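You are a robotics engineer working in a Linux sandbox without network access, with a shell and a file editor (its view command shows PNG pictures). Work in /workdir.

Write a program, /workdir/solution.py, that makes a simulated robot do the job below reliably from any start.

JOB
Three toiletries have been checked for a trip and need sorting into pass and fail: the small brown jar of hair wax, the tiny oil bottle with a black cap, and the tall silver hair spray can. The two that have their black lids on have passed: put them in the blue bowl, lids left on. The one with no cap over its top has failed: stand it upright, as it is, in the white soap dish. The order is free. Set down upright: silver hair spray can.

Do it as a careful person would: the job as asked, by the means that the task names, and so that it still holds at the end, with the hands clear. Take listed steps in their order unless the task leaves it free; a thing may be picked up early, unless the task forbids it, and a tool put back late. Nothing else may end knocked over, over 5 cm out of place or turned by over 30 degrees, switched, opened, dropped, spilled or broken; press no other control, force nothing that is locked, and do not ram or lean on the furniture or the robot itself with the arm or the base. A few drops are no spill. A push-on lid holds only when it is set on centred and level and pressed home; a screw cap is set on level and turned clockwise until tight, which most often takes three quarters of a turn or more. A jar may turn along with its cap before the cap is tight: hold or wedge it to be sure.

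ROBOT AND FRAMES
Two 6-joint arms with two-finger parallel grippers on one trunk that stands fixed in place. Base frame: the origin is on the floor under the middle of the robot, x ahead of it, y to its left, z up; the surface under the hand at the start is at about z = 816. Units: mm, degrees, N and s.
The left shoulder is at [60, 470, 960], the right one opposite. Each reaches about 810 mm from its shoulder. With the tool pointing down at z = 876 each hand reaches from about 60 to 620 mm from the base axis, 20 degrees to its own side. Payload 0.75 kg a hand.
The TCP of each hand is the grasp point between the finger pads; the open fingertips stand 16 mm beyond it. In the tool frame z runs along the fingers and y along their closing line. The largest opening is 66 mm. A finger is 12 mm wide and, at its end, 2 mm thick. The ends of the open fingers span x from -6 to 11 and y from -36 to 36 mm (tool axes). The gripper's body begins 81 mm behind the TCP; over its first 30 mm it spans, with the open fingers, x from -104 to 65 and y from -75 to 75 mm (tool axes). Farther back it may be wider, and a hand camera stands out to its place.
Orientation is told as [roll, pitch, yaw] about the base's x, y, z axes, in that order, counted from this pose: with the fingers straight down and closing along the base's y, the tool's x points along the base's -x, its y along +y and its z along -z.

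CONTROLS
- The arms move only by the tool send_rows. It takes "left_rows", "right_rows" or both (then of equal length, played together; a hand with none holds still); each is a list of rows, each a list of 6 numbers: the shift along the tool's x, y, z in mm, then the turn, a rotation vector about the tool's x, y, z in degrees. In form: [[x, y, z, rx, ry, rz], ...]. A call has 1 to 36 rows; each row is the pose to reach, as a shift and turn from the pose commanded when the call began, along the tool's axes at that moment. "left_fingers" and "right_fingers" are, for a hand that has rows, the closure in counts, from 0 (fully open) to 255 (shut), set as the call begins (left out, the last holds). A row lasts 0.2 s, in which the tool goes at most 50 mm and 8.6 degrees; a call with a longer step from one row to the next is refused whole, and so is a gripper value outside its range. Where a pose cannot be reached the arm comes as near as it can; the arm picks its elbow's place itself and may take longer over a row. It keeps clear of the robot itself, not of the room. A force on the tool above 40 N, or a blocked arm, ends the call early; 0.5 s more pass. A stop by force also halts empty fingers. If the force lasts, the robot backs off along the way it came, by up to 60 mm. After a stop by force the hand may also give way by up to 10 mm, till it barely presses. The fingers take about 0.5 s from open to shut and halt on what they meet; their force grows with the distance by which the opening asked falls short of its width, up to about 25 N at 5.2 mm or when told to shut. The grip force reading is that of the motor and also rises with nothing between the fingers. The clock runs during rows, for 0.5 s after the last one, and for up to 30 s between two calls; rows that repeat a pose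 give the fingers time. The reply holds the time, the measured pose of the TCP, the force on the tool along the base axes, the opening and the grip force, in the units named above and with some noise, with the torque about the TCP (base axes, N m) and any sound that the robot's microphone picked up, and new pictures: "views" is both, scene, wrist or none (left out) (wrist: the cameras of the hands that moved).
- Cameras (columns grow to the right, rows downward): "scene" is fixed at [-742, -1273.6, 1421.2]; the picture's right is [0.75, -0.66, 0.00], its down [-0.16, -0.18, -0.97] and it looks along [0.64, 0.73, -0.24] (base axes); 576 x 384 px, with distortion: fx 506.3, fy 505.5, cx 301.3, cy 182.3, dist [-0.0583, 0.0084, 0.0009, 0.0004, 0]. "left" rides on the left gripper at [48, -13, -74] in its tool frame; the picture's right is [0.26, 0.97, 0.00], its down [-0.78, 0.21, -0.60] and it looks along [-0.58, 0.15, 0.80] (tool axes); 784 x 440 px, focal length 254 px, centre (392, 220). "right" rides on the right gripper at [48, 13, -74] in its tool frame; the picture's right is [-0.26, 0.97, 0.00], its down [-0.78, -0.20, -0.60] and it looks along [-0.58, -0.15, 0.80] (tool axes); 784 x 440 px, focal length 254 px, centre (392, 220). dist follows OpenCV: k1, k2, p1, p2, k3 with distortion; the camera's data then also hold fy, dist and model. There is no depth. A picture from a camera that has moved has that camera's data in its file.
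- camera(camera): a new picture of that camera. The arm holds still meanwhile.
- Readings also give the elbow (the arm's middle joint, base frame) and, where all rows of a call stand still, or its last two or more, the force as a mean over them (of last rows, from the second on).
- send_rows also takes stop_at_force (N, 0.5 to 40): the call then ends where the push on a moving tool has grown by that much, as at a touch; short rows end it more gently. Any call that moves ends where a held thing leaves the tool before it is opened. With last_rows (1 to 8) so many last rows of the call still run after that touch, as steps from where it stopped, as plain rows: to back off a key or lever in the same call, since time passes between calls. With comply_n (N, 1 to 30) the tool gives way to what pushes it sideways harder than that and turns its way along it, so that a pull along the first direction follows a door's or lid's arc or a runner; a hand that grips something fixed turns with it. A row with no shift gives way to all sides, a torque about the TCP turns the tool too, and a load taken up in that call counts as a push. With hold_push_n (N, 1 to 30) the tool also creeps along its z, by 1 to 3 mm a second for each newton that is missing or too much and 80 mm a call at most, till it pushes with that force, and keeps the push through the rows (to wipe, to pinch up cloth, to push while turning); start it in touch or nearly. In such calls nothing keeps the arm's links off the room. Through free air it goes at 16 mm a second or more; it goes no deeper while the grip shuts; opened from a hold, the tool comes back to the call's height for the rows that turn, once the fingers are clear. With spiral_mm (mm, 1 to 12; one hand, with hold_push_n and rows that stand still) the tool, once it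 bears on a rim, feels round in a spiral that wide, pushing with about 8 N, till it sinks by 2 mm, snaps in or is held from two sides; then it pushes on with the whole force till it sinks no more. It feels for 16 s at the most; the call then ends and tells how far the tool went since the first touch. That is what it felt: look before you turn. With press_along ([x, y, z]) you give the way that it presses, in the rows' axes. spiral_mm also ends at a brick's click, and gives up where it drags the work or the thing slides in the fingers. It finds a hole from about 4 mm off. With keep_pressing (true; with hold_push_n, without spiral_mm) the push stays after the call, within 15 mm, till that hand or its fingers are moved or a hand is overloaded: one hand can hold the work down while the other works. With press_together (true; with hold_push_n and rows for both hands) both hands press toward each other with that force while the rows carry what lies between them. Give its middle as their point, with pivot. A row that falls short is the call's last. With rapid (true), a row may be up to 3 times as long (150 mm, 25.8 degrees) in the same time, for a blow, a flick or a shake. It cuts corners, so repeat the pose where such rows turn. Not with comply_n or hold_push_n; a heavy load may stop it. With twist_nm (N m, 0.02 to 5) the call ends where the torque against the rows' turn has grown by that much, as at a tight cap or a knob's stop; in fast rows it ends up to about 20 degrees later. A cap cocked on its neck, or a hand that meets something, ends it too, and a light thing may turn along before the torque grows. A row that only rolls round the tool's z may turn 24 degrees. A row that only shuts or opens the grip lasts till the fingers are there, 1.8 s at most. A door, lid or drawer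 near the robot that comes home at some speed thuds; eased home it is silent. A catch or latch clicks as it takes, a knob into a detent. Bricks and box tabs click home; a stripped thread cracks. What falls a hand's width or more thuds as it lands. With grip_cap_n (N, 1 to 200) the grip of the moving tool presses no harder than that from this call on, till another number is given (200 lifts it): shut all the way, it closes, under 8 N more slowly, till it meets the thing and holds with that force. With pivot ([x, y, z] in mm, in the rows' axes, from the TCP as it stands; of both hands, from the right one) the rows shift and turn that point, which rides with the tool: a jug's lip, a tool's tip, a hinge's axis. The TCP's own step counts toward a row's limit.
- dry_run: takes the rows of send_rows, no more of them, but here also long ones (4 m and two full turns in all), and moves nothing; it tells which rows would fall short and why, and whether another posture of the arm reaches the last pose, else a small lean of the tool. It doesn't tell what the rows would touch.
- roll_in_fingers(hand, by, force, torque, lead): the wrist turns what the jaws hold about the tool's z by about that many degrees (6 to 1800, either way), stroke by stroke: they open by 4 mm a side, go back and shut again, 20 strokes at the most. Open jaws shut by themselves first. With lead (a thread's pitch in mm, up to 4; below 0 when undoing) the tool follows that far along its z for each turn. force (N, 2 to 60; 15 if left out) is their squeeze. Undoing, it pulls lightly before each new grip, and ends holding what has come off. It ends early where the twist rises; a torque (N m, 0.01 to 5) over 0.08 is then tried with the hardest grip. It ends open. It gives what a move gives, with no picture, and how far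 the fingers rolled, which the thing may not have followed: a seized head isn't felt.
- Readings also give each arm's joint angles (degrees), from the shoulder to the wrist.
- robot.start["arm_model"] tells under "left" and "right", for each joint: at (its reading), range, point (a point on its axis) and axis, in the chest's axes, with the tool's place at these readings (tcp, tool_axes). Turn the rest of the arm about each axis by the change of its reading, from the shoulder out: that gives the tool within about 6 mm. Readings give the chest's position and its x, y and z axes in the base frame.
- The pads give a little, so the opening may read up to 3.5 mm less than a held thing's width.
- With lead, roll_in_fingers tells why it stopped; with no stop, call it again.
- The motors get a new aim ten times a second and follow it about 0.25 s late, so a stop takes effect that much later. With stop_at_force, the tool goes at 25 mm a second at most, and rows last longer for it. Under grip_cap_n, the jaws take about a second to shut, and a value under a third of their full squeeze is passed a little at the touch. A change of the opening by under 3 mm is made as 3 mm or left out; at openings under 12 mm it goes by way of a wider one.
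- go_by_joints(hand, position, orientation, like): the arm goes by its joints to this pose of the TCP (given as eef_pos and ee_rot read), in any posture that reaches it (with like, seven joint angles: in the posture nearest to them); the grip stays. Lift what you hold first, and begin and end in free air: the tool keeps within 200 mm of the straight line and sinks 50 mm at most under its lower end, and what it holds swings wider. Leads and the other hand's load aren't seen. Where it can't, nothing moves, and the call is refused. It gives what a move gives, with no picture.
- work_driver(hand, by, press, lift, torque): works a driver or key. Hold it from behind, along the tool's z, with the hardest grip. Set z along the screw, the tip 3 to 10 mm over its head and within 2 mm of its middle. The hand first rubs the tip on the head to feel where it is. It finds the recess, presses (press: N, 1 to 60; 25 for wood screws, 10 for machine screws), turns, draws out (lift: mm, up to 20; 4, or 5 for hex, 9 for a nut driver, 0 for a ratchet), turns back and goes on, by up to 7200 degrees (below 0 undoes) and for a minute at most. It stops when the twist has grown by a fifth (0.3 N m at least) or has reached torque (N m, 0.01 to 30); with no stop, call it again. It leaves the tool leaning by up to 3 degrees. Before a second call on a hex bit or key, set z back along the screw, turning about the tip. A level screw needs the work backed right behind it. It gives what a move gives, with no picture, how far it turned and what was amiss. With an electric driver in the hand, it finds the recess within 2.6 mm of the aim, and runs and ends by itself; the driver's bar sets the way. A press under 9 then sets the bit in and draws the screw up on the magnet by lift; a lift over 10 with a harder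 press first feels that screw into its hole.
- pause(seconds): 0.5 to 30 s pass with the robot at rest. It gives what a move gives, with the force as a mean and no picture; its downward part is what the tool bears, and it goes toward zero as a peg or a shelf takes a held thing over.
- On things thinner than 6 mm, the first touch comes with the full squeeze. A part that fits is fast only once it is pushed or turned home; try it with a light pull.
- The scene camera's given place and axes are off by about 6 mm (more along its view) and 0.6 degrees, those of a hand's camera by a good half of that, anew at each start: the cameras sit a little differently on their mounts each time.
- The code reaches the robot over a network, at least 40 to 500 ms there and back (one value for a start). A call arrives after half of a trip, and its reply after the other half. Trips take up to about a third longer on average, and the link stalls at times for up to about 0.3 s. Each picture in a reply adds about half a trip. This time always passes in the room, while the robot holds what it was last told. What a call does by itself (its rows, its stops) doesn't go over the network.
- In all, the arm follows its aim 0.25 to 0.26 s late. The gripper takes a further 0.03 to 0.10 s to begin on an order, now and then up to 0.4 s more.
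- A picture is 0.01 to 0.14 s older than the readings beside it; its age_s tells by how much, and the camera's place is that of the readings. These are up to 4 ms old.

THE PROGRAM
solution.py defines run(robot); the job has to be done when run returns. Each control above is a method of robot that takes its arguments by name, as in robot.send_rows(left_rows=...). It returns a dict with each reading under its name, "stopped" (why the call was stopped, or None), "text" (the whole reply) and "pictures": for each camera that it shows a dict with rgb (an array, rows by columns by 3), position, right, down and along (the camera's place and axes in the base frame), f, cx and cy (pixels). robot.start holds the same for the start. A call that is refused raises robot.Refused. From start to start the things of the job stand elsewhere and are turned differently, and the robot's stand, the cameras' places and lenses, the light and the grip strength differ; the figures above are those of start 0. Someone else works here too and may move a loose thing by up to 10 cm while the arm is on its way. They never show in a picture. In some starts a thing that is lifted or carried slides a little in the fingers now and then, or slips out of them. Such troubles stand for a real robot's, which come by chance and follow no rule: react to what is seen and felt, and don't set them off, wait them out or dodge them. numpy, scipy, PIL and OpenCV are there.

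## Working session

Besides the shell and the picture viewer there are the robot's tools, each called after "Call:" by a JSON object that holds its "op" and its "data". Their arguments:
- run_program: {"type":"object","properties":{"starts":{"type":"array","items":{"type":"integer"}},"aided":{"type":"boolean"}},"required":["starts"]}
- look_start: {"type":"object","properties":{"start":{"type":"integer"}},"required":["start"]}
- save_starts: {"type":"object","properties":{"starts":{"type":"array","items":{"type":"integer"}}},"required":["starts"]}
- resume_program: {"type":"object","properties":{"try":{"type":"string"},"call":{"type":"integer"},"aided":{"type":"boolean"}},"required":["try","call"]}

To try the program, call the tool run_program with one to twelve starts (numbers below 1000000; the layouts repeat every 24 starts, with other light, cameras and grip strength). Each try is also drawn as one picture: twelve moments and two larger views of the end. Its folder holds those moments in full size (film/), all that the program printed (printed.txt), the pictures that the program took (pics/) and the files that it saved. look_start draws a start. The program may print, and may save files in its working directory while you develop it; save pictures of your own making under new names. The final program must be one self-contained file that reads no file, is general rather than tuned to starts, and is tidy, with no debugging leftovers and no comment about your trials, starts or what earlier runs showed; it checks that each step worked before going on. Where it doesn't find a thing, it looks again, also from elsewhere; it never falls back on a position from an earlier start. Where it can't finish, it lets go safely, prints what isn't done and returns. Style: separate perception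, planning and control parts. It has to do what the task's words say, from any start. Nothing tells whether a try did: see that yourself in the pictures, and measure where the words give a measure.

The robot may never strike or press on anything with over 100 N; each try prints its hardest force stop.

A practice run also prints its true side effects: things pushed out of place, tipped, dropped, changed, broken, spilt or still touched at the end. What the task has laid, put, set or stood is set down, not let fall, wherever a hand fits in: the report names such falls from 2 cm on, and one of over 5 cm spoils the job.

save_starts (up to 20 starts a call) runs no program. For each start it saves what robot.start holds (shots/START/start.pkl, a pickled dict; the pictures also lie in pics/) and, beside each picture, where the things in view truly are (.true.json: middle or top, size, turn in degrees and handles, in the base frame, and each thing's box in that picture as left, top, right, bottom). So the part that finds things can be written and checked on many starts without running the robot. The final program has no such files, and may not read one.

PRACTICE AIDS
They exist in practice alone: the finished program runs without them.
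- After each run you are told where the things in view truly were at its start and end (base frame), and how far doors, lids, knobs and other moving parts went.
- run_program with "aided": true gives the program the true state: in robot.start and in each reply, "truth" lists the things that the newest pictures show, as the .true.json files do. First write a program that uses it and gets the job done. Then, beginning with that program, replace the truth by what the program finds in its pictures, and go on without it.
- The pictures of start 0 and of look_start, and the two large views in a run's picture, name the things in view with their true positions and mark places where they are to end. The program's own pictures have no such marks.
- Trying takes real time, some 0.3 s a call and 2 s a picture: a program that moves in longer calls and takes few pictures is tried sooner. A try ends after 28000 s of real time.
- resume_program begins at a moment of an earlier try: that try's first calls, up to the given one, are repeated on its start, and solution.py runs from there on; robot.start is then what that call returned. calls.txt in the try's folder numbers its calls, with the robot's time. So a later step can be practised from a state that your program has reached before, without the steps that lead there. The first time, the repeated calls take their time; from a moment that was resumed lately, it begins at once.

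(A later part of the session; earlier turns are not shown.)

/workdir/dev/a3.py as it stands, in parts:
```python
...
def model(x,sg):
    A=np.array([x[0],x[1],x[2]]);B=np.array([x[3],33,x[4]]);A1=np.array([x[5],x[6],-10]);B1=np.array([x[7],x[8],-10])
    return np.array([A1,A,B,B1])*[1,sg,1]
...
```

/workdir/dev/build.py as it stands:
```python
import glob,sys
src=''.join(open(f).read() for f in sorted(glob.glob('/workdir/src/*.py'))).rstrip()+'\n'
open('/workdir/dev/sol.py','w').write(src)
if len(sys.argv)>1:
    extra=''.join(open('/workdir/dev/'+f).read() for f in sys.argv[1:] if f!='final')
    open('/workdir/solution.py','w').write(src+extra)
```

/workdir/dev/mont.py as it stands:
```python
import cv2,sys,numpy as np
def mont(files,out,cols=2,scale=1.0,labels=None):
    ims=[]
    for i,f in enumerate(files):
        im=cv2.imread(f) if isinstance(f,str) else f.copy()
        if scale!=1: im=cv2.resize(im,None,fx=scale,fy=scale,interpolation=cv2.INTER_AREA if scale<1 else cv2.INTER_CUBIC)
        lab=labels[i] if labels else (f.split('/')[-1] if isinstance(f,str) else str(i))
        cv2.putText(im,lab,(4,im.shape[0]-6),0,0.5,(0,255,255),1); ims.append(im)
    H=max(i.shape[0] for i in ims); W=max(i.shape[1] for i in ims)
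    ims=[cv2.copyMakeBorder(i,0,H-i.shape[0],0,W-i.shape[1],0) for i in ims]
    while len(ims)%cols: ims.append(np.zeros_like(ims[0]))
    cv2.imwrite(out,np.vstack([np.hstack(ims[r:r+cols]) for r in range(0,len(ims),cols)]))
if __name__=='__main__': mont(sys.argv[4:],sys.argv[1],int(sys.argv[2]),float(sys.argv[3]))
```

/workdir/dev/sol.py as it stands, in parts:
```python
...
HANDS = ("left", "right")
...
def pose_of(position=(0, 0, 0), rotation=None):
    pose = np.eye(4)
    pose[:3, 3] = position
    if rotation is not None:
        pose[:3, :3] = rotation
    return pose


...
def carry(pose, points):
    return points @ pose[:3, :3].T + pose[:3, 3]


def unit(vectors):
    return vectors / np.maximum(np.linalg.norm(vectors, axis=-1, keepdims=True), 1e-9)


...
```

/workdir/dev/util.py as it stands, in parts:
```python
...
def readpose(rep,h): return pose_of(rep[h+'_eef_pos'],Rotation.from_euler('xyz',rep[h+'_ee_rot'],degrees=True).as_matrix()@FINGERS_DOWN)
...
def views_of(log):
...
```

Call:
{"op": "run_program", "data": {"starts": [0,2,6,11,21,8], "aided": true}}

```text
start 0: the program ran to its end; ended at 41 s after 23 calls; force stops 0; side effects: none; picture: runs/004_start0/film.png
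truly, at the start (base frame, mm): hair wax tin middle [283.0, -90.0, 850.0], turned -90.0 degrees; small plastic bowl middle [355.0, -263.0, 852.0], turned 40.0 degrees; oil dropper bottle middle [243.0, -10.0, 856.0], turned -90.0 degrees; hair spray can middle [443.0, 9.0, 910.0], turned 107.0 degrees; soap dish top [439.0, 181.0, 826.0], turned -169.0 degrees; wax tin lid middle [283.0, -90.0, 880.0], turned -90.0 degrees; spray button middle [443.0, 9.0, 1013.0], slid to -0.0 (shut 0.0, open 3.0); lid middle [243.0, -10.0, 890.0], turned -90.0 degrees; pumice stone middle [393.0, -80.0, 833.0], turned -90.0 degrees; soap dish middle [439.0, 181.0, 828.0], turned -169.0 degrees
truly, at the end (base frame, mm): hair wax tin middle [283.0, -90.0, 850.0], turned -90.0 degrees; small plastic bowl middle [355.0, -263.0, 852.0], turned 40.0 degrees; oil dropper bottle middle [243.0, -10.0, 856.0], turned -90.0 degrees; hair spray can middle [443.0, 9.0, 910.0], turned 107.0 degrees; soap dish top [439.0, 181.0, 826.0], turned -169.0 degrees; wax tin lid middle [283.0, -90.0, 880.0], turned -90.0 degrees; pumice stone middle [393.0, -80.0, 833.0], turned -90.0 degrees; lid middle [243.0, -10.0, 890.0], turned -90.0 degrees; sponge middle [580.0, 420.0, 832.0]; soap dish middle [439.0, 181.0, 828.0], turned -169.0 degrees; nail brush middle [580.0, 530.0, 833.0], turned -5.0 degrees; toothbrush middle [530.0, -600.0, 824.0], turned -95.0 degrees
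truly, parts that move: spray button slides from 0 (shut) to 3 (open) mm: -0 at the start, -0 to -0 on the way, -0 at the end; soap pump slides from 0 (shut) to 15 (open) mm: -0 at the start, -0 to -0 on the way, -0 at the end
8 err [ 5.2  1.9 -2.3] [0.2 0.2 0.1] F [10.1, 7.3, 7.7] w 65.9 0.1 q [30.9, -14.7, 0.0, 92.7, 0.3, 102.1, 0.8] None
can140 left t 12.4 err [0.7 3.8 4.4] [-0.6 -0.1  0.5] F [-15.9, 18.6, -12.2] w 65.9 0.0 q [49.9, 28.0, 0.0, 44.3, 0.2, 87.3, 0.1] None
can85 left t 13.8 err [ 1.3  1.6 10.3] [-0.7 -0.3  0.2] F [1.4, -1.2, 5.6] w 65.9 0.1 q [50.0, 30.7, 0.0, 48.7, 0.2, 79.9, 0.0] None
can140 left t 15.1 err [  2.4  -1.9 -18.5] [1.6 1.6 0.1] F [1.6, -1.2, -6.6] w 65.9 0.1 q [50.1, 30.8, 0.0, 43.5, 0.2, 87.9, 0.0] None
dishhigh left t 16.9 err [  4.5  -4.5 -11.7] [ 0.4  1.5 -0.1] F [17.7, -14.4, 6.1] w 65.9 0.0 q [37.2, 23.8, 0.0, 53.2, 0.6, 104.5, -0.1] None
dish left t 18.0 err [  2.4  -2.5 -11.4] [0.6 1.8 0. ] F [19.0, -14.7, 7.0] w 65.9 0.0 q [37.2, 22.1, 0.0, 61.6, 0.6, 98.1, -0.1] None
dishlow left t 19.7 err [ 0.6 -0.5  8.6] [-0.8 -0.1 -0.1] F [1.9, -1.2, 5.4] w 65.9 0.1 q [37.1, 21.7, 0.0, 79.6, 0.6, 78.2, -0.4] None
dishhigh left t 21.6 err [ 0.1  0.4 -3.6] [-0.1  0.9 -0.2] F [-9.1, 7.0, -9.8] w 65.9 0.0 q [37.1, 21.9, 0.0, 54.5, 0.6, 104.3, -0.4] None
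park left t 24.3 err [ 1.4  0.8 -3.8] [-0.6  0.5  0. ] F [12.2, -4.2, 6.2] w 65.9 0.0 q [10.9, -19.8, 0.0, 97.6, 0.7, 102.7, 11.0] None
jar230 right t 26.6 err [-1.  -0.8  4.3] [ 0.2 -0.2 -0.2] F [4.7, 4.2, 6.7] w 65.9 0.1 q [59.7, -19.3, 0.0, 110.1, -0.2, 63.9, 0.3] None
jar130 right t 28.2 err [-0.8  0.9  7. ] [ 0.6 -0.5 -0. ] F [-0.2, 1.2, 7.4] w 65.9 0.0 q [59.8, -8.5, 0.0, 117.0, -0.2, 45.7, 0.3] None
jar75 right t 29.6 err [-1.1  0.7  7.9] [ 0.5 -0.5  0.1] F [0.2, 1.7, 6.5] w 65.9 0.0 q [59.9, -0.5, 0.0, 118.2, -0.3, 36.6, 0.2] None
jar230 right t 31.7 err [-0.1 -0.9 -7.8] [-0.9  0.5  0. ] F [0.8, 1.0, -8.2] w 65.9 0.0 q [59.5, -18.4, 0.0, 111.3, 0.1, 63.1, -0.2] None
bot230 right t 33.1 err [ 0.3 -5.9  0.4] [-0.3  0.  -0.4] F [-3.6, -12.0, -5.8] w 65.9 0.1 q [68.0, -9.5, 0.0, 101.5, -0.2, 63.3, 0.1] None
bot130 right t 34.8 err [ 0.5 -0.3  8.2] [ 0.6 -0.3 -0. ] F [1.2, 0.8, 7.4] w 65.9 0.1 q [68.3, 1.3, 0.0, 105.6, -0.1, 47.4, 0.0] None
bot75 right t 36.1 err [0.4 0.9 6.4] [ 0.5 -0.4  0. ] F [0.6, 1.2, 5.7] w 65.9 0.1 q [68.3, 9.1, 0.0, 106.0, -0.2, 39.4, 0.0] None
bot230 right t 38.3 err [ -1.5   1.3 -12.7] [-1.4  0.3  0.1] F [1.2, 0.1, -8.5] w 65.9 0.0 q [68.7, -7.6, 0.0, 101.6, -0.3, 62.4, 0.3] None
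bowl right t 40.7 err [ 2.7  2.2 -1. ] [0.4 0.4 0.2] F [7.4, 8.1, 2.4] w 65.9 0.1 q [34.7, -18.3, 0.0, 113.8, 0.7, 69.8, -0.7] None
dict_keys(['stopped', 'text', 'taken', 'truth', 'pictures']) taken

start 2: the program ran to its end; ended at 32 s after 16 calls; force stops 0; side effects: none; picture: runs/004_start2/film.png
truly, at the start (base frame, mm): hair wax tin middle [330.0, 79.0, 850.0], turned -90.0 degrees; small plastic bowl middle [371.0, -170.0, 852.0], turned 31.0 degrees; oil dropper bottle middle [290.0, 159.0, 856.0], turned -90.0 degrees; hair spray can middle [416.0, 199.0, 910.0], turned 27.0 degrees; soap dish top [375.0, 355.0, 826.0], turned 32.0 degrees; spray button middle [416.0, 199.0, 1013.0], slid to -0.0 (shut 0.0, open 3.0); lid middle [290.0, 159.0, 890.0], turned -90.0 degrees; toothbrush middle [530.0, -500.0, 824.0], turned -95.0 degrees; wax tin lid middle [330.0, 79.0, 880.0], turned -90.0 degrees; toothbrush middle [600.0, -490.0, 824.0], turned -86.0 degrees; soap dish middle [375.0, 355.0, 828.0], turned 32.0 degrees; pumice stone middle [440.0, 89.0, 833.0], turned -90.0 degrees; tumbler middle [730.0, -420.0, 862.0], turned -90.0 degrees; bar of soap middle [650.0, -710.0, 831.0], turned -102.0 degrees; top toiletry drawer middle [443.0, -643.0, 657.0], slid to 0.0 (shut 0.0, open 400.0); toothbrush pot middle [770.0, -550.0, 866.0], turned -90.0 degrees
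truly, at the end (base frame, mm): hair wax tin middle [330.0, 79.0, 850.0], turned -90.0 degrees; small plastic bowl middle [371.0, -170.0, 852.0], turned 31.0 degrees; oil dropper bottle middle [290.0, 159.0, 856.0], turned -90.0 degrees; hair spray can middle [416.0, 199.0, 910.0], turned 27.0 degrees; soap dish top [375.0, 355.0, 826.0], turned 32.0 degrees; spray button middle [416.0, 199.0, 1013.0], slid to -0.0 (shut 0.0, open 3.0); wax tin lid middle [330.0, 79.0, 880.0], turned -90.0 degrees; soap dish middle [375.0, 355.0, 828.0], turned 32.0 degrees; lid middle [290.0, 159.0, 890.0], turned -90.0 degrees; pumice stone middle [440.0, 89.0, 833.0], turned -90.0 degrees; toothbrush middle [530.0, -500.0, 824.0], turned -95.0 degrees; sponge middle [580.0, 520.0, 832.0]; toothbrush middle [600.0, -490.0, 824.0], turned -86.0 degrees
truly, parts that move: spray button slides from 0 (shut) to 3 (open) mm: -0 at the start, -0 to -0 on the way, -0 at the end; top toiletry drawer slides from 0 (shut) to 400 (open) mm: 0 at the start, 0 to 0 on the way, 0 at the end
A left t 1.5 err [ 2.6 -2.6 -8.3] [0.8 1.  0.4] F [-1.2, -0.2, -9.8] w 66.0 0.2 q [42.2, -6.5, 0.0, 75.8, 2.4, 114.2, 43.4] None
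A right t 5.1 err [-2.  -1.6 -1.2] [-0.4 -0.7 -0.1] F [-9.2, -15.9, -15.7] w 66.0 0.0 q [55.1, 9.6, 0.0, 54.2, 1.9, 117.9, 56.0] None
B left t 7.1 err [ 1.8 -1.4 -2.5] [0.4 0.7 0.1] F [10.5, -9.1, 12.2] w 66.0 0.0 q [45.9, -9.4, 0.0, 82.3, -11.9, 95.9, 43.5] None
B right t 9.0 err [  1.8   6.2 -11.7] [-1.8  0.6  0.1] F [12.4, 17.0, 13.8] w 66.0 0.0 q [58.3, 9.3, 0.0, 61.5, -15.1, 101.5, 53.9] None
park right t 11.4 err [ 3.   2.9 -4.7] [-0.7  0.3 -0.1] F [11.4, 7.8, 6.2] w 66.0 0.2 q [31.9, -14.7, 0.0, 93.2, -0.5, 102.1, 1.8] None
can140 left t 13.8 err [ 0.2 -0.6  6.1] [-0.7 -0.3  0.2] F [1.2, -2.0, 8.3] w 66.0 0.0 q [37.2, -5.5, 0.0, 90.7, 0.3, 74.2, 0.1] None
can85 left t 15.3 err [ 0.  -0.5  6.2] [-0.7 -0.3  0.2] F [2.9, -1.1, 7.0] w 66.0 0.1 q [37.2, -2.0, 0.0, 96.5, 0.3, 64.8, 0.1] None
can140 left t 16.9 err [  0.4  -0.4 -11.5] [0.6 1.4 0.2] F [-0.6, 0.0, -10.3] w 66.0 0.0 q [37.1, -4.3, 0.0, 92.1, 0.3, 73.7, 0.1] None
dishhigh left t 18.9 err [ 3.4 -0.3 -4.2] [-0.3  0.6  0.1] F [10.4, -4.5, 2.9] w 66.0 0.1 q [19.6, -7.2, 0.0, 93.4, 0.5, 94.5, -0.4] None
dish left t 20.1 err [ 2.6  0.8 -4.8] [-0.2  1.   0.1] F [12.7, -5.6, 7.3] w 66.0 0.0 q [19.4, -7.3, 0.0, 99.2, 0.5, 89.0, -0.6] None
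park left t 22.1 err [ 2.1  1.  -5.6] [-0.4  1.2 -0.5] F [0.2, -1.3, -9.3] w 66.0 0.0 q [11.0, -19.2, 0.0, 97.5, 0.6, 102.9, 10.6] None
jar230 right t 25.3 err [-2.9 -4.5 -4.1] [-1.3 -0.3 -0.5] F [-7.2, -16.1, -6.2] w 66.0 0.0 q [64.3, 13.7, 0.0, 73.6, -1.2, 68.9, 0.9] None
jar130 right t 27.1 err [-2.  -1.7 -0.1] [-0.8 -0.6 -0. ] F [-1.9, -3.8, 3.9] w 66.0 0.2 q [64.3, 23.7, 0.0, 75.1, -1.2, 56.7, 0.7] None
jar230 right t 29.1 err [  1.5   2.2 -22.3] [-3.   0.3 -0.2] F [1.1, 2.2, -8.2] w 66.0 0.1 q [64.2, 16.4, 0.0, 72.7, -1.2, 68.8, 0.5] None
bowl right t 31.5 err [ 2.   3.8 -8.4] [-1.3  0.   0.1] F [10.3, 11.7, 1.9] w 66.0 0.2 q [44.7, -4.1, 0.0, 100.7, -1.0, 69.3, 0.7] None
dict_keys(['stopped', 'text', 'taken', 'truth', 'pictures']) taken

start 6: the program ran to its end; ended at 38 s after 21 calls; force stops 0; side effects: none; picture: runs/004_start6/film.png
truly, at the start (base frame, mm): hair wax tin middle [330.0, 42.0, 850.0], turned -90.0 degrees; small plastic bowl middle [310.0, -148.0, 852.0], turned 79.0 degrees; oil dropper bottle middle [290.0, 122.0, 856.0], turned -90.0 degrees; hair spray can middle [472.0, 232.0, 910.0], turned -82.0 degrees; soap dish top [455.0, 365.0, 826.0], turned 86.0 degrees; spray button middle [472.0, 232.0, 1013.0], slid to -0.0 (shut 0.0, open 3.0); wax tin lid middle [330.0, 42.0, 880.0], turned -90.0 degrees; lid middle [290.0, 122.0, 890.0], turned -90.0 degrees; pumice stone middle [440.0, 52.0, 833.0], turned -90.0 degrees; soap dish middle [455.0, 365.0, 828.0], turned 86.0 degrees; sponge middle [580.0, 520.0, 832.0]
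truly, at the end (base frame, mm): hair wax tin middle [330.0, 42.0, 850.0], turned -90.0 degrees; small plastic bowl middle [310.0, -148.0, 852.0], turned 79.0 degrees; oil dropper bottle middle [290.0, 122.0, 856.0], turned -90.0 degrees; hair spray can middle [472.0, 232.0, 910.0], turned -82.0 degrees; soap dish top [455.0, 365.0, 826.0], turned 86.0 degrees; spray button middle [472.0, 232.0, 1013.0], slid to -0.0 (shut 0.0, open 3.0); wax tin lid middle [330.0, 42.0, 880.0], turned -90.0 degrees; lid middle [290.0, 122.0, 890.0], turned -90.0 degrees; soap dish middle [455.0, 365.0, 828.0], turned 86.0 degrees; pumice stone middle [440.0, 52.0, 833.0], turned -90.0 degrees; sponge middle [580.0, 520.0, 832.0]
truly, parts that move: spray button slides from 0 (shut) to 3 (open) mm: -0 at the start, -0 to -0 on the way, -0 at the end; soap pump slides from 0 (shut) to 15 (open) mm: -0 at the start, -0 to -0 on the way, -0 at the end
 err [ 2.5 -3.  -5.4] [1.2 0.8 0.1] F [10.9, -10.9, 11.3] w 66.1 0.0 q [46.4, -9.0, 0.0, 82.4, -12.5, 95.9, 43.8] None
B right t 7.5 err [ 2.1  1.8 -5.4] [-0.8  0.6  0.1] F [10.4, 15.0, 11.8] w 66.1 0.0 q [57.6, 8.3, 0.0, 61.6, -14.4, 101.4, 53.4] None
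park right t 9.9 err [ 2.9  0.9 -0.8] [ 0.4  0.1 -0.3] F [10.0, 6.9, 7.1] w 66.1 0.0 q [30.9, -15.2, 0.0, 92.9, 0.4, 102.2, 1.2] None
can140 left t 11.9 err [-3.4  1.5  0.9] [0.1 0.3 0.2] F [-12.0, 5.6, -6.3] w 66.1 0.2 q [30.1, -0.4, 0.0, 85.6, 0.0, 75.1, 0.2] None
can85 left t 13.3 err [-0.4 -0.   5.6] [-0.4 -0.5  0.2] F [1.2, -0.2, 6.9] w 66.1 0.0 q [30.1, 3.4, 0.0, 90.2, 0.0, 66.0, 0.2] None
can140 left t 14.8 err [  0.9  -0.8 -15.2] [0.9 1.7 0.2] F [0.4, -1.0, -9.0] w 66.1 0.1 q [30.0, 1.5, 0.0, 86.1, 0.0, 74.4, 0.2] None
dishhigh left t 16.6 err [-1.   0.8 -0.1] [-0.3 -0.2 -0.1] F [-15.7, 4.0, -9.3] w 66.1 0.0 q [14.7, 5.6, 0.0, 77.3, 0.2, 96.8, -0.3] None
dish left t 17.8 err [ 0.6  1.7 -0.7] [-0.2  0.1 -0. ] F [7.4, -2.6, 7.3] w 66.1 0.0 q [14.5, 5.8, 0.0, 82.9, 0.2, 91.5, -0.5] None
park left t 19.9 err [ 2.8 -1.  -3.2] [-0.1  0.3 -0.4] F [12.0, -3.7, 6.8] w 66.1 0.1 q [11.7, -19.5, 0.0, 97.2, 0.2, 102.6, 11.3] None
jar230 right t 22.8 err [-0.4 -6.   2.9] [ 0.1  0.2 -0.4] F [-6.6, -13.4, -6.1] w 66.1 0.1 q [61.8, 6.3, 0.0, 82.6, 0.2, 66.1, 0.0] None
jar130 right t 24.5 err [ 0.3 -1.3 10.1] [ 0.8 -0.3  0. ] F [1.8, 2.0, 7.6] w 66.1 0.0 q [62.1, 16.4, 0.0, 84.9, 0.1, 52.9, -0.2] None
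jar75 right t 25.9 err [-0.1 -3.6  3.4] [-0.1  0.  -0.1] F [-7.7, -15.1, -0.5] w 66.1 0.0 q [62.0, 23.6, 0.0, 84.6, 0.1, 46.9, -0.2] None
jar230 right t 28.1 err [ -0.4   0.7 -13.5] [-1.2  0.7  0.1] F [0.3, -0.5, -8.7] w 66.1 0.0 q [62.2, 8.3, 0.0, 82.7, 0.1, 65.4, -0.2] None
bot230 right t 29.6 err [ 0.8 -3.3  3.3] [ 0.3 -0.3 -0.2] F [-5.7, -19.4, -10.4] w 66.1 0.1 q [68.6, 18.4, 0.0, 65.5, -0.1, 70.7, -0.1] None
bot130 right t 31.4 err [ 1.8 -2.   8. ] [ 0.3 -0.3 -0.2] F [-2.0, -4.6, 3.3] w 66.1 0.2 q [68.6, 28.2, 0.0, 66.5, -0.1, 59.9, -0.1] None
bot75 right t 32.8 err [ 1.6 -3.7  3.8] [-0.3 -0.1 -0.2] F [-6.1, -20.0, -0.3] w 66.1 0.0 q [68.5, 35.2, 0.0, 65.0, -0.1, 55.1, -0.1] None
bot230 right t 35.0 err [  1.3   0.  -16.3] [-1.6  0.4 -0.1] F [2.2, 2.1, -5.9] w 66.1 0.1 q [68.7, 20.4, 0.0, 65.8, -0.1, 70.5, -0.1] None
bowl right t 37.5 err [ 0.5  3.6 -2. ] [-0.   0.1 -0. ] F [8.0, 11.9, 3.6] w 66.1 0.0 q [52.5, -9.5, 0.0, 105.5, 0.0, 69.2, 0.2] None
dict_keys(['stopped', 'text', 'taken', 'truth', 'pictures']) taken

start 11: the program ran to its end; ended at 36 s after 19 calls; force stops 0; side effects: none; picture: runs/004_start11/film.png
truly, at the start (base frame, mm): hair wax tin middle [330.0, 20.0, 850.0], turned -90.0 degrees; small plastic bowl middle [366.0, -162.0, 852.0], turned 56.0 degrees; oil dropper bottle middle [290.0, 100.0, 856.0], turned -90.0 degrees; hair spray can middle [278.0, 163.0, 910.0], turned -57.0 degrees; soap dish top [368.0, 361.0, 826.0], turned 21.0 degrees; spray button middle [278.0, 163.0, 1013.0], slid to -0.0 (shut 0.0, open 3.0); wax tin lid middle [330.0, 20.0, 880.0], turned -90.0 degrees; lid middle [290.0, 100.0, 890.0], turned -90.0 degrees; pumice stone middle [440.0, 30.0, 833.0], turned -90.0 degrees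; soap dish middle [368.0, 361.0, 828.0], turned 21.0 degrees
truly, at the end (base frame, mm): hair wax tin middle [330.0, 20.0, 850.0], turned -90.0 degrees; small plastic bowl middle [366.0, -162.0, 852.0], turned 56.0 degrees; oil dropper bottle middle [290.0, 100.0, 856.0], turned -90.0 degrees; hair spray can middle [278.0, 163.0, 910.0], turned -57.0 degrees; soap dish top [368.0, 361.0, 826.0], turned 21.0 degrees; wax tin lid middle [330.0, 20.0, 880.0], turned -90.0 degrees; spray button middle [278.0, 163.0, 1013.0], slid to -0.0 (shut 0.0, open 3.0); soap dish middle [368.0, 361.0, 828.0], turned 21.0 degrees; pumice stone middle [440.0, 30.0, 833.0], turned -90.0 degrees; lid middle [290.0, 100.0, 890.0], turned -90.0 degrees; sponge middle [580.0, 470.0, 832.0]; nail brush middle [580.0, 580.0, 833.0], turned -5.0 degrees; toothbrush middle [530.0, -550.0, 824.0], turned -95.0 degrees
truly, parts that move: spray button slides from 0 (shut) to 3 (open) mm: -0 at the start, -0 to -0 on the way, -0 at the end
 1.3 err [ 1.7  0.7 -2.8] [ 0.3  0.1 -0. ] F [-4.1, 4.7, -11.0] w 66.0 0.1 q [42.0, -7.3, 0.0, 75.4, 2.0, 114.4, 42.7] None
A right t 3.6 err [ 1.5  4.1 -6. ] [-0.1  0.1 -0.4] F [11.5, 18.0, 14.1] w 66.0 0.0 q [54.7, 10.7, 0.0, 53.6, 2.9, 117.5, 56.3] None
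B left t 5.5 err [ 1.5 -1.7 -4.7] [ 0.9  0.8 -0. ] F [10.8, -10.0, 10.2] w 66.0 0.1 q [46.2, -9.3, 0.0, 82.6, -12.3, 95.9, 43.6] None
B right t 7.4 err [ 1.5  2.4 -5.7] [-0.2  0.7 -0.2] F [11.4, 17.5, 13.6] w 66.0 0.1 q [57.6, 8.0, 0.0, 62.1, -14.1, 100.9, 53.8] None
park right t 9.9 err [ 2.1 -0.7 -3.8] [ 0.8  0.2 -0.1] F [10.9, 8.7, 8.1] w 66.0 0.0 q [30.4, -15.6, 0.0, 93.9, 0.8, 101.6, 0.6] None
can140 left t 12.9 err [ 2.1 -0.7 -5.3] [1.  0.1 0.1] F [8.3, -10.6, 7.0] w 66.0 0.0 q [54.7, -17.7, 0.0, 104.6, -0.5, 74.1, 0.2] None
can85 left t 14.4 err [-1.   2.7  3.8] [-0.2 -0.7 -0. ] F [0.4, 0.4, 7.4] w 66.0 0.0 q [54.8, -15.8, 0.0, 111.4, -0.5, 63.8, 0.1] None
can140 left t 15.9 err [  0.7  -0.1 -10.6] [ 1.4  0.4 -0. ] F [2.0, -1.1, -9.1] w 66.0 0.0 q [54.8, -17.7, 0.0, 105.5, -0.5, 73.6, 0.1] None
dishhigh left t 18.4 err [-1.4 -1.8  1.5] [-0.5 -0.4 -0.2] F [-11.4, 3.4, -9.1] w 66.0 0.0 q [19.7, -10.2, 0.0, 95.3, 0.3, 94.5, 0.0] None
dish left t 19.5 err [ 0.6 -2.   4.6] [-0.5 -0.6 -0. ] F [1.2, -1.6, 6.9] w 66.0 0.2 q [19.6, -10.2, 0.0, 100.5, 0.3, 89.1, 0.0] None
dishlow left t 21.4 err [-0.9 -1.5  4.8] [-0.5 -0.7 -0. ] F [1.0, -0.5, 7.8] w 66.0 0.1 q [19.6, -5.7, 0.0, 117.2, 0.3, 67.8, -0.1] None
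dishhigh left t 23.6 err [ 2.4 -0.2 -8.1] [ 0.1  1.2 -0. ] F [0.3, -2.2, -8.4] w 66.0 0.0 q [19.2, -8.6, 0.0, 95.5, 0.3, 94.3, -0.4] None
park left t 25.3 err [ 3.5 -1.  -2.7] [-0.1  0.6 -0.3] F [12.4, -3.9, 6.5] w 66.0 0.0 q [11.6, -19.2, 0.0, 96.9, 0.3, 102.9, 11.3] None
jar230 right t 28.3 err [-3.6 -5.5  2.5] [ 0.3  0.1 -0.3] F [-6.2, -13.5, -6.5] w 66.0 0.1 q [61.2, 2.1, 0.0, 88.0, 0.0, 64.7, 0.3] None
jar130 right t 30.1 err [-0.7  0.5  7.9] [ 0.9 -0.4 -0. ] F [0.5, 2.0, 6.3] w 66.0 0.1 q [61.3, 12.9, 0.0, 90.3, 0.0, 50.8, 0.1] None
jar75 right t 31.6 err [-2.1 -1.9  2. ] [ 0.1  0.  -0. ] F [-8.6, -14.5, -0.3] w 66.0 0.2 q [61.2, 20.2, 0.0, 90.3, 0.1, 44.5, 0.0] None
jar230 right t 33.9 err [ -0.2   0.  -13. ] [-1.2  0.8 -0.1] F [0.0, -0.1, -9.0] w 66.0 0.1 q [61.2, 4.4, 0.0, 87.7, 0.0, 64.3, 0.0] None
bowl right t 35.9 err [ 1.6  2.3 -5. ] [0.1 0.5 0. ] F [11.2, 11.6, 4.4] w 66.0 0.0 q [45.1, -4.4, 0.0, 100.6, 0.4, 69.1, -0.2] None
dict_keys(['stopped', 'text', 'taken', 'truth', 'pictures']) taken

start 21: the program ran to its end; ended at 34 s after 21 calls; force stops 0; side effects: none; picture: runs/004_start21/film.png
truly, at the start (base frame, mm): hair wax tin middle [410.0, -90.0, 850.0], turned -90.0 degrees; small plastic bowl middle [390.0, -261.0, 852.0], turned 82.0 degrees; oil dropper bottle middle [370.0, -10.0, 856.0], turned -90.0 degrees; hair spray can middle [505.0, 171.0, 910.0], turned 31.0 degrees; soap dish top [445.0, 309.0, 826.0], turned -106.0 degrees; lid middle [370.0, -10.0, 890.0], turned -90.0 degrees; spray button middle [505.0, 171.0, 1013.0], slid to -0.0 (shut 0.0, open 3.0); wax tin lid middle [410.0, -90.0, 880.0], turned -90.0 degrees; soap dish middle [445.0, 309.0, 828.0], turned -106.0 degrees; pumice stone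 middle [520.0, -80.0, 833.0], turned -90.0 degrees
truly, at the end (base frame, mm): hair wax tin middle [410.0, -90.0, 850.0], turned -90.0 degrees; small plastic bowl middle [390.0, -261.0, 852.0], turned 82.0 degrees; oil dropper bottle middle [370.0, -10.0, 856.0], turned -90.0 degrees; hair spray can middle [505.0, 171.0, 910.0], turned 31.0 degrees; soap dish top [445.0, 309.0, 826.0], turned -106.0 degrees; wax tin lid middle [410.0, -90.0, 880.0], turned -90.0 degrees; lid middle [370.0, -10.0, 890.0], turned -90.0 degrees; pumice stone middle [520.0, -80.0, 833.0], turned -90.0 degrees; spray button middle [505.0, 171.0, 1013.0], slid to -0.0 (shut 0.0, open 3.0); soap dish middle [445.0, 309.0, 828.0], turned -106.0 degrees; toothbrush middle [580.0, -600.0, 824.0], turned -95.0 degrees; sponge middle [630.0, 420.0, 832.0]
truly, parts that move: spray button slides from 0 (shut) to 3 (open) mm: -0 at the start, -0 to -0 on the way, -0 at the end; soap pump slides from 0 (shut) to 15 (open) mm: -0 at the start, -0 to -0 on the way, -0 at the end
 5.2 err [ 2.5 -2.3 -3. ] [ 0.4  0.7 -0.1] F [11.6, -9.7, 12.1] w 66.0 0.1 q [45.9, -9.3, 0.0, 82.2, -11.9, 95.8, 43.4] None
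B right t 6.8 err [ 2.5  3.  -6.9] [-0.7  1.  -0.1] F [11.1, 17.3, 13.0] w 66.0 0.0 q [57.5, 8.6, 0.0, 61.5, -14.1, 101.4, 53.6] None
park right t 9.0 err [ 3.   0.6 -2.5] [ 0.5  0.5 -0.1] F [11.0, 7.6, 6.4] w 66.0 0.0 q [30.6, -15.1, 0.0, 93.1, 0.7, 102.1, 0.8] None
can140 left t 10.9 err [-2.6  2.2  0.2] [-0.   0.3  0. ] F [-16.6, 10.0, -8.8] w 66.0 0.2 q [33.8, 12.0, 0.0, 69.6, 0.2, 78.6, -0.1] None
can85 left t 12.2 err [0.  0.6 7.3] [-0.6 -0.4 -0. ] F [3.3, -2.0, 7.3] w 66.0 0.0 q [33.7, 15.2, 0.0, 73.8, 0.3, 70.3, -0.2] None
can140 left t 13.4 err [  2.3  -1.2 -17. ] [ 0.8  1.7 -0. ] F [-2.3, 0.3, -9.8] w 66.0 0.0 q [33.7, 14.0, 0.0, 69.7, 0.3, 78.2, -0.2] None
dishhigh left t 15.1 err [ 4.  -2.9 -8.8] [-0.2  1.  -0. ] F [18.5, -9.3, 6.8] w 66.0 0.1 q [22.5, 9.2, 0.0, 74.2, 0.7, 97.4, -0.1] None
dish left t 16.1 err [ 1.6 -1.7 -8.5] [-0.2  1.4  0. ] F [18.5, -7.5, 7.0] w 66.0 0.1 q [22.5, 8.6, 0.0, 80.7, 0.6, 92.0, -0.1] None
park left t 18.1 err [ 3.8  0.2 -1.7] [-0.7  0.4 -0.4] F [11.5, -3.5, 7.9] w 66.0 0.1 q [10.9, -19.3, 0.0, 96.7, 0.8, 102.9, 10.7] None
jar230 right t 20.3 err [-1.1 -3.   6.5] [ 0.7 -0.1 -0.2] F [0.0, -1.1, 4.8] w 66.0 0.0 q [47.0, -5.6, 0.0, 96.4, 0.4, 63.6, -0.2] None
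jar130 right t 21.8 err [ 0.2 -0.2  7.2] [ 0.7 -0.1 -0.1] F [-0.1, -1.4, 6.3] w 66.0 0.0 q [47.2, 5.3, 0.0, 100.7, 0.4, 48.4, -0.2] None
jar75 right t 23.1 err [0.4 0.  7. ] [ 0.6 -0.2 -0.1] F [0.1, -0.2, 5.7] w 66.0 0.1 q [47.2, 12.7, 0.0, 100.8, 0.4, 41.0, -0.2] None
jar230 right t 25.1 err [  0.6   0.5 -12.5] [-0.8  1.1  0.2] F [0.1, 2.2, -8.6] w 66.0 0.1 q [47.2, -3.6, 0.0, 97.2, 0.4, 62.8, -0.4] None
bot230 right t 26.5 err [-0.9 -3.   2.4] [ 0.2 -0.2 -0.1] F [-5.8, -9.3, -4.7] w 66.0 0.0 q [55.9, 1.8, 0.0, 88.4, 0.0, 64.4, -0.1] None
bot130 right t 28.1 err [ 0.  -1.5  8.2] [ 0.7 -0.4 -0.1] F [0.8, 0.5, 6.7] w 66.0 0.0 q [55.9, 11.9, 0.0, 91.7, 0.1, 50.7, 0.0] None
bot75 right t 29.3 err [-1.1 -3.1  2.7] [ 0.1  0.1 -0.1] F [-7.8, -14.1, 0.0] w 66.0 0.1 q [55.9, 19.2, 0.0, 91.6, 0.1, 44.2, 0.0] None
bot230 right t 31.3 err [  0.7   0.2 -12.5] [-1.1  0.9 -0.1] F [0.3, 0.7, -8.4] w 66.0 0.0 q [55.9, 3.6, 0.0, 88.6, 0.1, 64.2, -0.1] None
bowl right t 33.5 err [ 1.5  1.5 -4.6] [ 0.3  0.6 -0.1] F [11.6, 9.2, 2.7] w 66.0 0.0 q [32.1, -12.6, 0.0, 109.1, 0.6, 68.9, -0.2] None
dict_keys(['stopped', 'text', 'taken', 'truth', 'pictures']) taken

start 8: the program ran to its end; ended at 34 s after 18 calls; force stops 0; side effects: none; picture: runs/004_start8/film.png
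truly, at the start (base frame, mm): hair wax tin middle [366.0, -40.0, 850.0], turned -90.0 degrees; small plastic bowl middle [351.0, -207.0, 852.0], turned 113.0 degrees; oil dropper bottle middle [326.0, 40.0, 856.0], turned -90.0 degrees; hair spray can middle [446.0, 73.0, 910.0], turned 98.0 degrees; soap dish top [310.0, 268.0, 826.0], turned -130.0 degrees; spray button middle [446.0, 73.0, 1013.0], slid to -0.0 (shut 0.0, open 3.0); wax tin lid middle [366.0, -40.0, 880.0], turned -90.0 degrees; lid middle [326.0, 40.0, 890.0], turned -90.0 degrees; soap dish middle [310.0, 268.0, 828.0], turned -130.0 degrees; pumice stone middle [476.0, -30.0, 833.0], turned -90.0 degrees
truly, at the end (base frame, mm): hair wax tin middle [366.0, -40.0, 850.0], turned -90.0 degrees; small plastic bowl middle [351.0, -207.0, 852.0], turned 113.0 degrees; oil dropper bottle middle [326.0, 40.0, 856.0], turned -90.0 degrees; hair spray can middle [446.0, 73.0, 910.0], turned 98.0 degrees; soap dish top [310.0, 268.0, 826.0], turned -130.0 degrees; wax tin lid middle [366.0, -40.0, 880.0], turned -90.0 degrees; lid middle [326.0, 40.0, 890.0], turned -90.0 degrees; pumice stone middle [476.0, -30.0, 833.0], turned -90.0 degrees; spray button middle [446.0, 73.0, 1013.0], slid to -0.0 (shut 0.0, open 3.0); soap dish middle [310.0, 268.0, 828.0], turned -130.0 degrees; sponge middle [580.0, 470.0, 832.0]; toothbrush middle [530.0, -550.0, 824.0], turned -95.0 degrees; nail brush middle [580.0, 580.0, 833.0], turned -5.0 degrees
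truly, parts that move: spray button slides from 0 (shut) to 3 (open) mm: -0 at the start, -0 to -0 on the way, -0 at the end; soap pump slides from 0 (shut) to 15 (open) mm: -0 at the start, -0 to -0 on the way, -0 at the end
A left t 1.9 err [ 2.  -1.4 -6.9] [ 0.6  0.6 -0.1] F [1.1, -2.8, -6.4] w 66.0 0.0 q [42.2, -6.9, 0.0, 75.9, 2.2, 114.1, 42.9] None
A right t 3.9 err [ 1.6  3.1 -8.8] [-0.9  0.6  0.1] F [-0.8, 0.1, -9.1] w 66.0 0.1 q [54.6, 11.1, 0.0, 53.8, 2.8, 117.9, 55.8] None
B left t 5.8 err [ 2.2 -1.4 -3.8] [ 0.5  0.9 -0.1] F [9.5, -9.5, 10.1] w 66.0 0.1 q [45.8, -9.4, 0.0, 82.4, -11.8, 95.8, 43.3] None
B right t 7.6 err [ 2.4  1.7 -7. ] [-0.6  0.8 -0.2] F [11.7, 17.3, 13.0] w 66.0 0.0 q [57.5, 8.2, 0.0, 62.0, -14.1, 101.1, 53.7] None
park right t 10.0 err [ 3.   1.3 -2.5] [ 0.5  0.1 -0.2] F [9.6, 8.0, 7.6] w 66.0 0.1 q [30.9, -15.3, 0.0, 93.3, 0.5, 101.8, 1.1] None
can140 left t 12.6 err [-2.2  2.7  1.2] [0.1 0.3 0.2] F [-9.7, 10.2, -6.2] w 66.0 0.0 q [45.7, 16.1, 0.0, 63.6, 0.1, 80.8, 0.1] None
can85 left t 14.0 err [0.1 0.6 6.6] [-0.4 -0.2  0.2] F [1.1, -1.6, 6.9] w 66.0 0.1 q [45.7, 19.3, 0.0, 67.8, 0.1, 72.6, 0.0] None
can140 left t 15.4 err [  1.7  -1.8 -16.3] [1.4 1.5 0.2] F [-0.2, 0.7, -8.6] w 66.0 0.1 q [45.7, 18.1, 0.0, 63.6, 0.1, 80.4, 0.0] None
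dishhigh left t 17.8 err [ 2.7 -2.4 -2.6] [0.1 0.4 0. ] F [9.4, -9.4, 4.4] w 66.0 0.0 q [38.9, -9.9, 0.0, 95.8, 0.2, 94.5, -0.1] None
dish left t 18.9 err [ 0.8 -0.9 -2.4] [0.3 0.7 0. ] F [10.1, -8.5, 6.2] w 66.0 0.1 q [38.9, -10.2, 0.0, 101.8, 0.2, 89.2, -0.1] None
dishlow left t 20.7 err [ 0.9 -0.9  6.4] [-0.7 -0.5  0. ] F [1.0, -0.9, 6.8] w 66.0 0.0 q [38.9, -6.4, 0.0, 117.7, 0.2, 68.0, -0.1] None
dishhigh left t 22.8 err [ 1.3 -1.3 -7.2] [0.5 1.  0. ] F [1.4, -0.6, -8.1] w 66.0 0.0 q [38.8, -9.8, 0.0, 96.6, 0.2, 94.3, -0.1] None
park left t 25.1 err [ 0.9  0.5 -6.1] [-0.4  1.1 -0.3] F [0.6, -1.1, -7.5] w 66.0 0.1 q [11.1, -19.5, 0.0, 97.8, 0.6, 102.8, 10.9] None
jar230 right t 27.6 err [-1.6 -4.1  1.4] [-0.   0.1 -0.4] F [-6.8, -11.0, -4.2] w 66.0 0.0 q [54.4, -3.3, 0.0, 94.5, 0.0, 63.9, 0.2] None
jar130 right t 29.4 err [0.1 0.6 7.9] [ 0.7 -0.4 -0. ] F [0.3, 2.2, 6.2] w 66.0 0.1 q [54.6, 7.3, 0.0, 98.1, 0.1, 48.9, 0.0] None
jar230 right t 31.2 err [  0.7  -0.5 -11.2] [-1.   0.8 -0.2] F [1.2, 1.2, -8.4] w 66.0 0.1 q [54.4, -1.7, 0.0, 94.8, 0.1, 63.3, 0.0] None
bowl right t 33.1 err [ 2.4  2.6 -2.2] [0.3 0.4 0.1] F [10.5, 10.4, 1.8] w 66.0 0.1 q [41.8, -12.3, 0.0, 108.4, 0.6, 69.1, -0.5] None
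dict_keys(['stopped', 'text', 'taken', 'truth', 'pictures']) taken
```

```bash
cd /workdir; cat > src/40_kinematics.py <<'E'

# ---------------------------------------------------------------- planning

class Linkage:
    """An arm's geometry. Its angles: swing, upper arm's rise, elbow bend, forearm roll, wrist bend, tool roll."""

    def __init__(self, model, chest):
        points, readings, ranges = (np.array(model[key], float) for key in ("point", "at", "range"))
        shoulder, elbow, wrist = points[[1, 3, 5]]
        self.shoulder = carry(chest, shoulder)
        self.upper, self.fore, self.hand = (np.linalg.norm(b - a) for a, b in
                                            ((shoulder, elbow), (elbow, wrist), (wrist, np.array(model["tcp"]))))
        rise = np.degrees(np.arcsin((elbow - shoulder)[2] / self.upper))
        bend = np.degrees(np.arccos(unit(elbow - shoulder) @ unit(wrist - elbow)))
        self.low = np.array([-110, rise + readings[1] - ranges[1, 1], 12, -100, 10, ranges[6, 0] + 15])
        self.high = np.array([110, 150, bend - readings[3] + ranges[3, 1], 100, ranges[5, 1], ranges[6, 1] - 15])

    def angles(self, pose):
        to_wrist = pose[:3, 3] - self.hand * pose[:3, 2] - self.shoulder
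        swing = np.arctan2(to_wrist[1], to_wrist[0])
        bend = np.arccos(np.clip((to_wrist @ to_wrist - self.upper ** 2 - self.fore ** 2) / (2 * self.upper * self.fore), -1, 1))
        rise = (np.arctan2(to_wrist[2], np.hypot(*to_wrist[:2]))
                + np.arctan2(self.fore * np.sin(bend), self.upper + self.fore * np.cos(bend)))
        own = self._forearm(swing, rise - bend).T @ pose[:3, :3]
        roll, wrist = np.arctan2(own[1, 2], own[0, 2]), np.arccos(np.clip(own[2, 2], -1, 1))
        return np.degrees([swing, rise, bend, roll, wrist, np.arctan2(own[2, 1], -own[2, 0])])

    def pose(self, angles):
        swing, rise, bend = np.radians(angles[:3])
        forearm = self._forearm(swing, rise - bend)
        rotation = forearm @ Rotation.from_euler("ZYZ", angles[3:], degrees=True).as_matrix()
        position = self.upper * self._forearm(swing, rise)[:, 2] + self.fore * forearm[:, 2] + self.hand * rotation[:, 2]
        return pose_of(self.shoulder + position, rotation)

    @staticmethod
    def _forearm(swing, rise):
        """Axes of a link: x below it, y to its left, z along it."""
        (c, s), (cr, sr) = (np.cos(swing), np.sin(swing)), (np.cos(rise), np.sin(rise))
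        return np.array([[c * sr, -s, c * cr], [s * sr, c, s * cr], [-cr, 0, sr]])

    def leeway(self, pose):
        """Degrees left to the nearest limit of a joint; below zero the pose is out of reach."""
        angles = self.angles(pose)
        return min((angles - self.low).min(), (self.high - angles).min())

E
python3 dev/build.py; cd dev; cat > a6.py <<'E'
from util import *
import glob
import matplotlib; 
rows=[]
for f in sorted(glob.glob('../runs/00[34]*/log.pkl')):
    L=pickle.load(open(f,'rb')); st=L[0][2]
    K={h:Linkage(st['arm_model'][h],pose_of(st['chest position'])) for h in HANDS}
    prev={h:K[h].angles(readpose(st,h)) for h in HANDS}
    if '003' in f: print(K['left'].low,K['left'].high,prev,st['left_joint angles'],np.abs(K['left'].pose(prev['left'])-readpose(st,'left')).max())
    for tag,cmd,rep in L[1:]:
        if 'clock' not in rep: continue
        for h in HANDS:
            c=K[h].angles(pose_of(*cmd[h])); q=K[h].angles(readpose(rep,h))
            if np.abs(c-prev[h]).max()>0.5 and np.abs(c-q).max()<6 and '003' not in f:
                rows.append((h=='left',*(c-prev[h]),*(q-c),*q,np.linalg.norm((readpose(rep,h)[:3,3]-K[h].shoulder)[:2])))
            prev[h]=c
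R=np.array(rows); np.set_printoptions(precision=2)
for j in range(6):
    d=R[:,1+j];e=R[:,7+j]
    print(j,*[f'[{a},{b}] n={k.sum()} {e[k].mean():.2f}±{e[k].std():.2f}' for a,b in((-200,-8),(-8,-2.5),(-2.5,-.3),(-.3,.3),(.3,2.5),(2.5,8),(8,200)) for k in [(d>a)&(d<=b)] if k.any()])
for j in(1,2,4):
    k=np.abs(R[:,1+j])>3; A=np.c_[np.sign(R[k,1+j]),np.ones(k.sum()),(R[k,-1]-400)/100,np.sign(R[k,1+j])*(R[k,-1]-400)/100]; x=np.linalg.lstsq(A,R[k,7+j],rcond=None)[0]; print(j,x,(A@x-R[k,7+j]).std())
E
sed -i '/import matplotlib/d' a6.py; python3 a6.py
```

```text
[-110.     8.8   12.  -100.    10.  -160. ] [110.  150.  166.8 100.  126.  160. ] {'left': array([-48.9,  82.1,  67.1,   0. , 105.5, -48.8]), 'right': array([ 62.9,  42.2,  21.4,   0. , 111.6,  62.9])} [48.9, -3.4, 0.0, 78.4, 0.0, 105.6, 48.8] 5.684341886080802e-14
0 [-200,-8] n=15 -0.18±0.44 [-8,-2.5] n=12 0.14±0.20 [-0.3,0.3] n=49 0.06±0.20 [0.3,2.5] n=1 0.05±0.00 [2.5,8] n=13 -0.05±0.23 [8,200] n=22 0.21±0.37
1 [-200,-8] n=23 0.78±0.25 [-8,-2.5] n=17 0.64±0.19 [-2.5,-0.3] n=2 0.47±0.14 [-0.3,0.3] n=5 -0.34±0.46 [0.3,2.5] n=5 -1.11±0.76 [2.5,8] n=25 -1.05±0.48 [8,200] n=35 -0.82±0.39
2 [-200,-8] n=18 0.66±0.31 [-8,-2.5] n=15 0.78±0.28 [-2.5,-0.3] n=8 0.51±0.21 [-0.3,0.3] n=3 0.21±0.66 [0.3,2.5] n=9 0.18±0.39 [2.5,8] n=27 -0.30±0.30 [8,200] n=32 -0.17±0.43
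3 [-200,-8] n=12 0.09±0.36 [-2.5,-0.3] n=6 0.05±0.18 [-0.3,0.3] n=76 -0.17±0.42 [2.5,8] n=6 -0.17±0.33 [8,200] n=12 0.09±0.47
4 [-200,-8] n=42 0.30±0.23 [-8,-2.5] n=13 0.18±0.27 [-2.5,-0.3] n=3 -0.08±0.37 [0.3,2.5] n=8 -0.45±0.25 [2.5,8] n=6 -0.34±0.11 [8,200] n=40 -0.28±0.28
5 [-200,-8] n=13 0.25±0.58 [-8,-2.5] n=6 0.08±0.24 [-2.5,-0.3] n=18 0.15±0.31 [-0.3,0.3] n=64 0.05±0.27 [2.5,8] n=3 -0.02±0.23 [8,200] n=8 -0.02±0.22
1 [-0.89 -0.16 -0.18 -0.16] 0.3230638985284422
2 [-0.49  0.21 -0.1  -0.09] 0.3321663449689362
4 [-0.27 -0.01  0.05  0.01] 0.25132215381736744
```

```bash
cd /workdir/dev; cat > a7.py <<'E'
from util import *
import glob
from scipy.optimize import least_squares
V=[]
for f in sorted(glob.glob('../runs/00[34]*/log.pkl')):
    L=pickle.load(open(f,'rb')); TR={}
    for l in L:
        for t in l[2].get('truth',[]):
            if 'centre' in t: TR[t['name']]=t
    last=None; L2=[]
    for tag,cmd,rep in L:
        if 'clock' not in rep: rep={**last,**rep}
        last=rep; L2.append((tag,cmd,rep))
    for v in views_of(L2):
        v.TR=TR; v.run=f.split('/')[2]; v.rep=None; V.append(v)
pickle.dump([dict(pic=dict(rgb=v.rgb,f=v.focal,cx=392,cy=220),pose=v.pose,mount=v.mount,w=0 if 'closed' in v.tag else 66,TR=v.TR,tag=v.tag,h=v.h,run=v.run,sd=v.sd,E=v.E) for v in V],open('views.pkl','wb'))
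for r in sorted({v.run for v in V}):
    for h in HANDS: print(r,h,*[f'{v.tag[:5]}{v.E}' for v in V if v.run==r and v.h==h][:7], 'sd',np.array([v.sd for v in V if v.run==r and v.h==h]))
E
python3 a7.py
```

```text
003_start1 left start[ 0.5 -1.7  1.7] l_sur[ 0.1 -1.9  1.4] l_sur[-1.1 -1.5  1.8] l_sur[-0.8 -1.5  1.7] can13[-1.  -1.1  2.6] can70[-0.8 -1.5  2.8] can30[-0.8 -1.4  2.8] sd [0.3 0.3 0.2 0.3 0.2 0.2 0.2 0.2 0.3 0.2 0.4 0.3 0.3]
003_start1 right start[ 2.5  0.3 -0.5] r_sur[ 1.3  1.1 -0.5] jar15[ 0.7  2.1 -1.8] jar90[ 0.6  1.9 -2. ] jar55[ 0.5  1.6 -1.9] jar15[ 1.   1.5 -1.7] bot15[ 1.1  1.6 -1.7] sd [0.5 0.4 0.2 0.2 0.2 0.2 0.2 0.2 0.2 0.2 0.4 0.5 0.4]
004_start0 left start[-0.1 -4.5  3.3] A[-1.8 -4.3  2.2] B[-1.3 -4.4  3.4] can14[-3.3 -2.1  4. ] can85[-3.4 -1.9  4.4] dish[-4.2 -2.1  3.4] dishl[-3.8 -1.4  4.4] sd [0.4 0.2 0.2 0.2 0.2 0.3 0.6]
004_start0 right start[-0.  -0.2 -0.2] A[-0.  -2.6  0.5] B[-0.1 -2.8 -0. ] jar13[ 1.2 -1.6 -2.1] jar75[ 0.9 -1.5 -2.3] bot13[ 1.3 -1.8 -2. ] bot75[ 1.1 -1.7 -2.3] sd [0.2 0.2 0.2 0.2 0.1 0.2 0.1 0.2]
004_start11 left start[ 0.6 -1.1  2.1] A[ 0.8 -1.1  2.2] B[ 0.8 -1.   2.1] can14[ 0.1 -1.3  2.1] can85[ 0.  -1.3  2.2] dish[-0.1 -1.1  2.2] dishl[-0.5 -1.7  2.4] sd [0.2 0.2 0.2 0.2 0.2 0.3 0.3]
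004_start11 right start[ 2.  -4.8 -0.5] A[ 2.5 -4.3  0.1] B[ 2.3 -4.5 -1.4] jar13[ 2.5 -2.6 -4.4] jar75[ 2.8  0.  -6. ] bowl[ 4.6 -0.1 -4.3] sd [0.3 0.2 0.2 0.3 0.2 0.2]
004_start2 left start[-0.2 -3.  -3.9] A[-0.5 -3.1 -4.3] B[-0.3 -2.8 -3.7] can14[-2.1 -1.8 -2.9] can85[-1.9 -1.7 -2.6] dish[-1.7 -0.6 -3.5] sd [0.1 0.2 0.2 0.2 0.2 0.4]
004_start2 right start[-0.9  0.  -1.2] A[-0.2  0.4 -1.4] B[-0.3  0.2 -1.3] jar13[-0.5 -0.  -1. ] bowl[-0.5 -0.  -1. ] sd [0.8 0.2 0.2 0.1 0.2]
004_start21 left start[-0.3  0.8  0.4] A[-0.5  0.7  0.4] B[-0.5  1.2  0.4] can14[0.2 1.  0.3] can85[0.2 0.7 0.2] dish[0.2 0.7 0.3] sd [0.2 0.2 0.2 0.2 0.2 0.4]
004_start21 right start[ 0.5 -1.6 -0.9] A[ 0.2 -1.2 -0.6] B[ 0.5 -1.1 -0.9] jar13[ 0.7 -0.2 -1.7] jar75[ 0.4 -0.1 -2. ] bot13[ 0.5 -0.1 -1.9] bot75[ 0.5 -0.2 -2. ] sd [0.3 0.2 0.3 0.3 0.2 0.2 0.2 0.4]
004_start6 left start[1.  1.2 2.7] A[0.7 1.6 3. ] B[0.5 1.6 2.5] can14[1.  0.6 2. ] can85[0.9 0.6 1.8] dish[1.3 0.6 2.4] sd [0.3 0.2 0.2 0.2 0.2 0.5]
004_start6 right start[-7.6  1.8 -1.7] A[-8.1  6.  -3.5] B[-8.   6.5 -0.6] jar13[-8.7  8.2  0.6] jar75[-6.4  8.2  1.3] bot13[-5.1  8.1  2.8] bot75[-3.1  7.3  4.8] sd [0.4 0.2 0.3 0.6 0.9 0.3 1.2 1.1]
004_start8 left start[-1.5  2.   3.1] A[-0.9  2.3  3.3] B[-1.2  2.2  3.3] can14[0.3 2.2 2.9] can85[0.5 2.4 2.6] dish[0.6 2.2 3. ] dishl[0.3 2.  2.6] sd [0.3 0.2 0.2 0.2 0.2 0.4 0.2]
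004_start8 right start[ 0.2 -2.3 -0.2] A[ 0.7 -2.1  0.3] B[ 0.6 -2.3 -0.4] jar13[ 1.4 -0.3 -2. ] bowl[ 2.5 -1.1 -1.7] sd [0.3 0.2 0.2 0.2 0.3]
```

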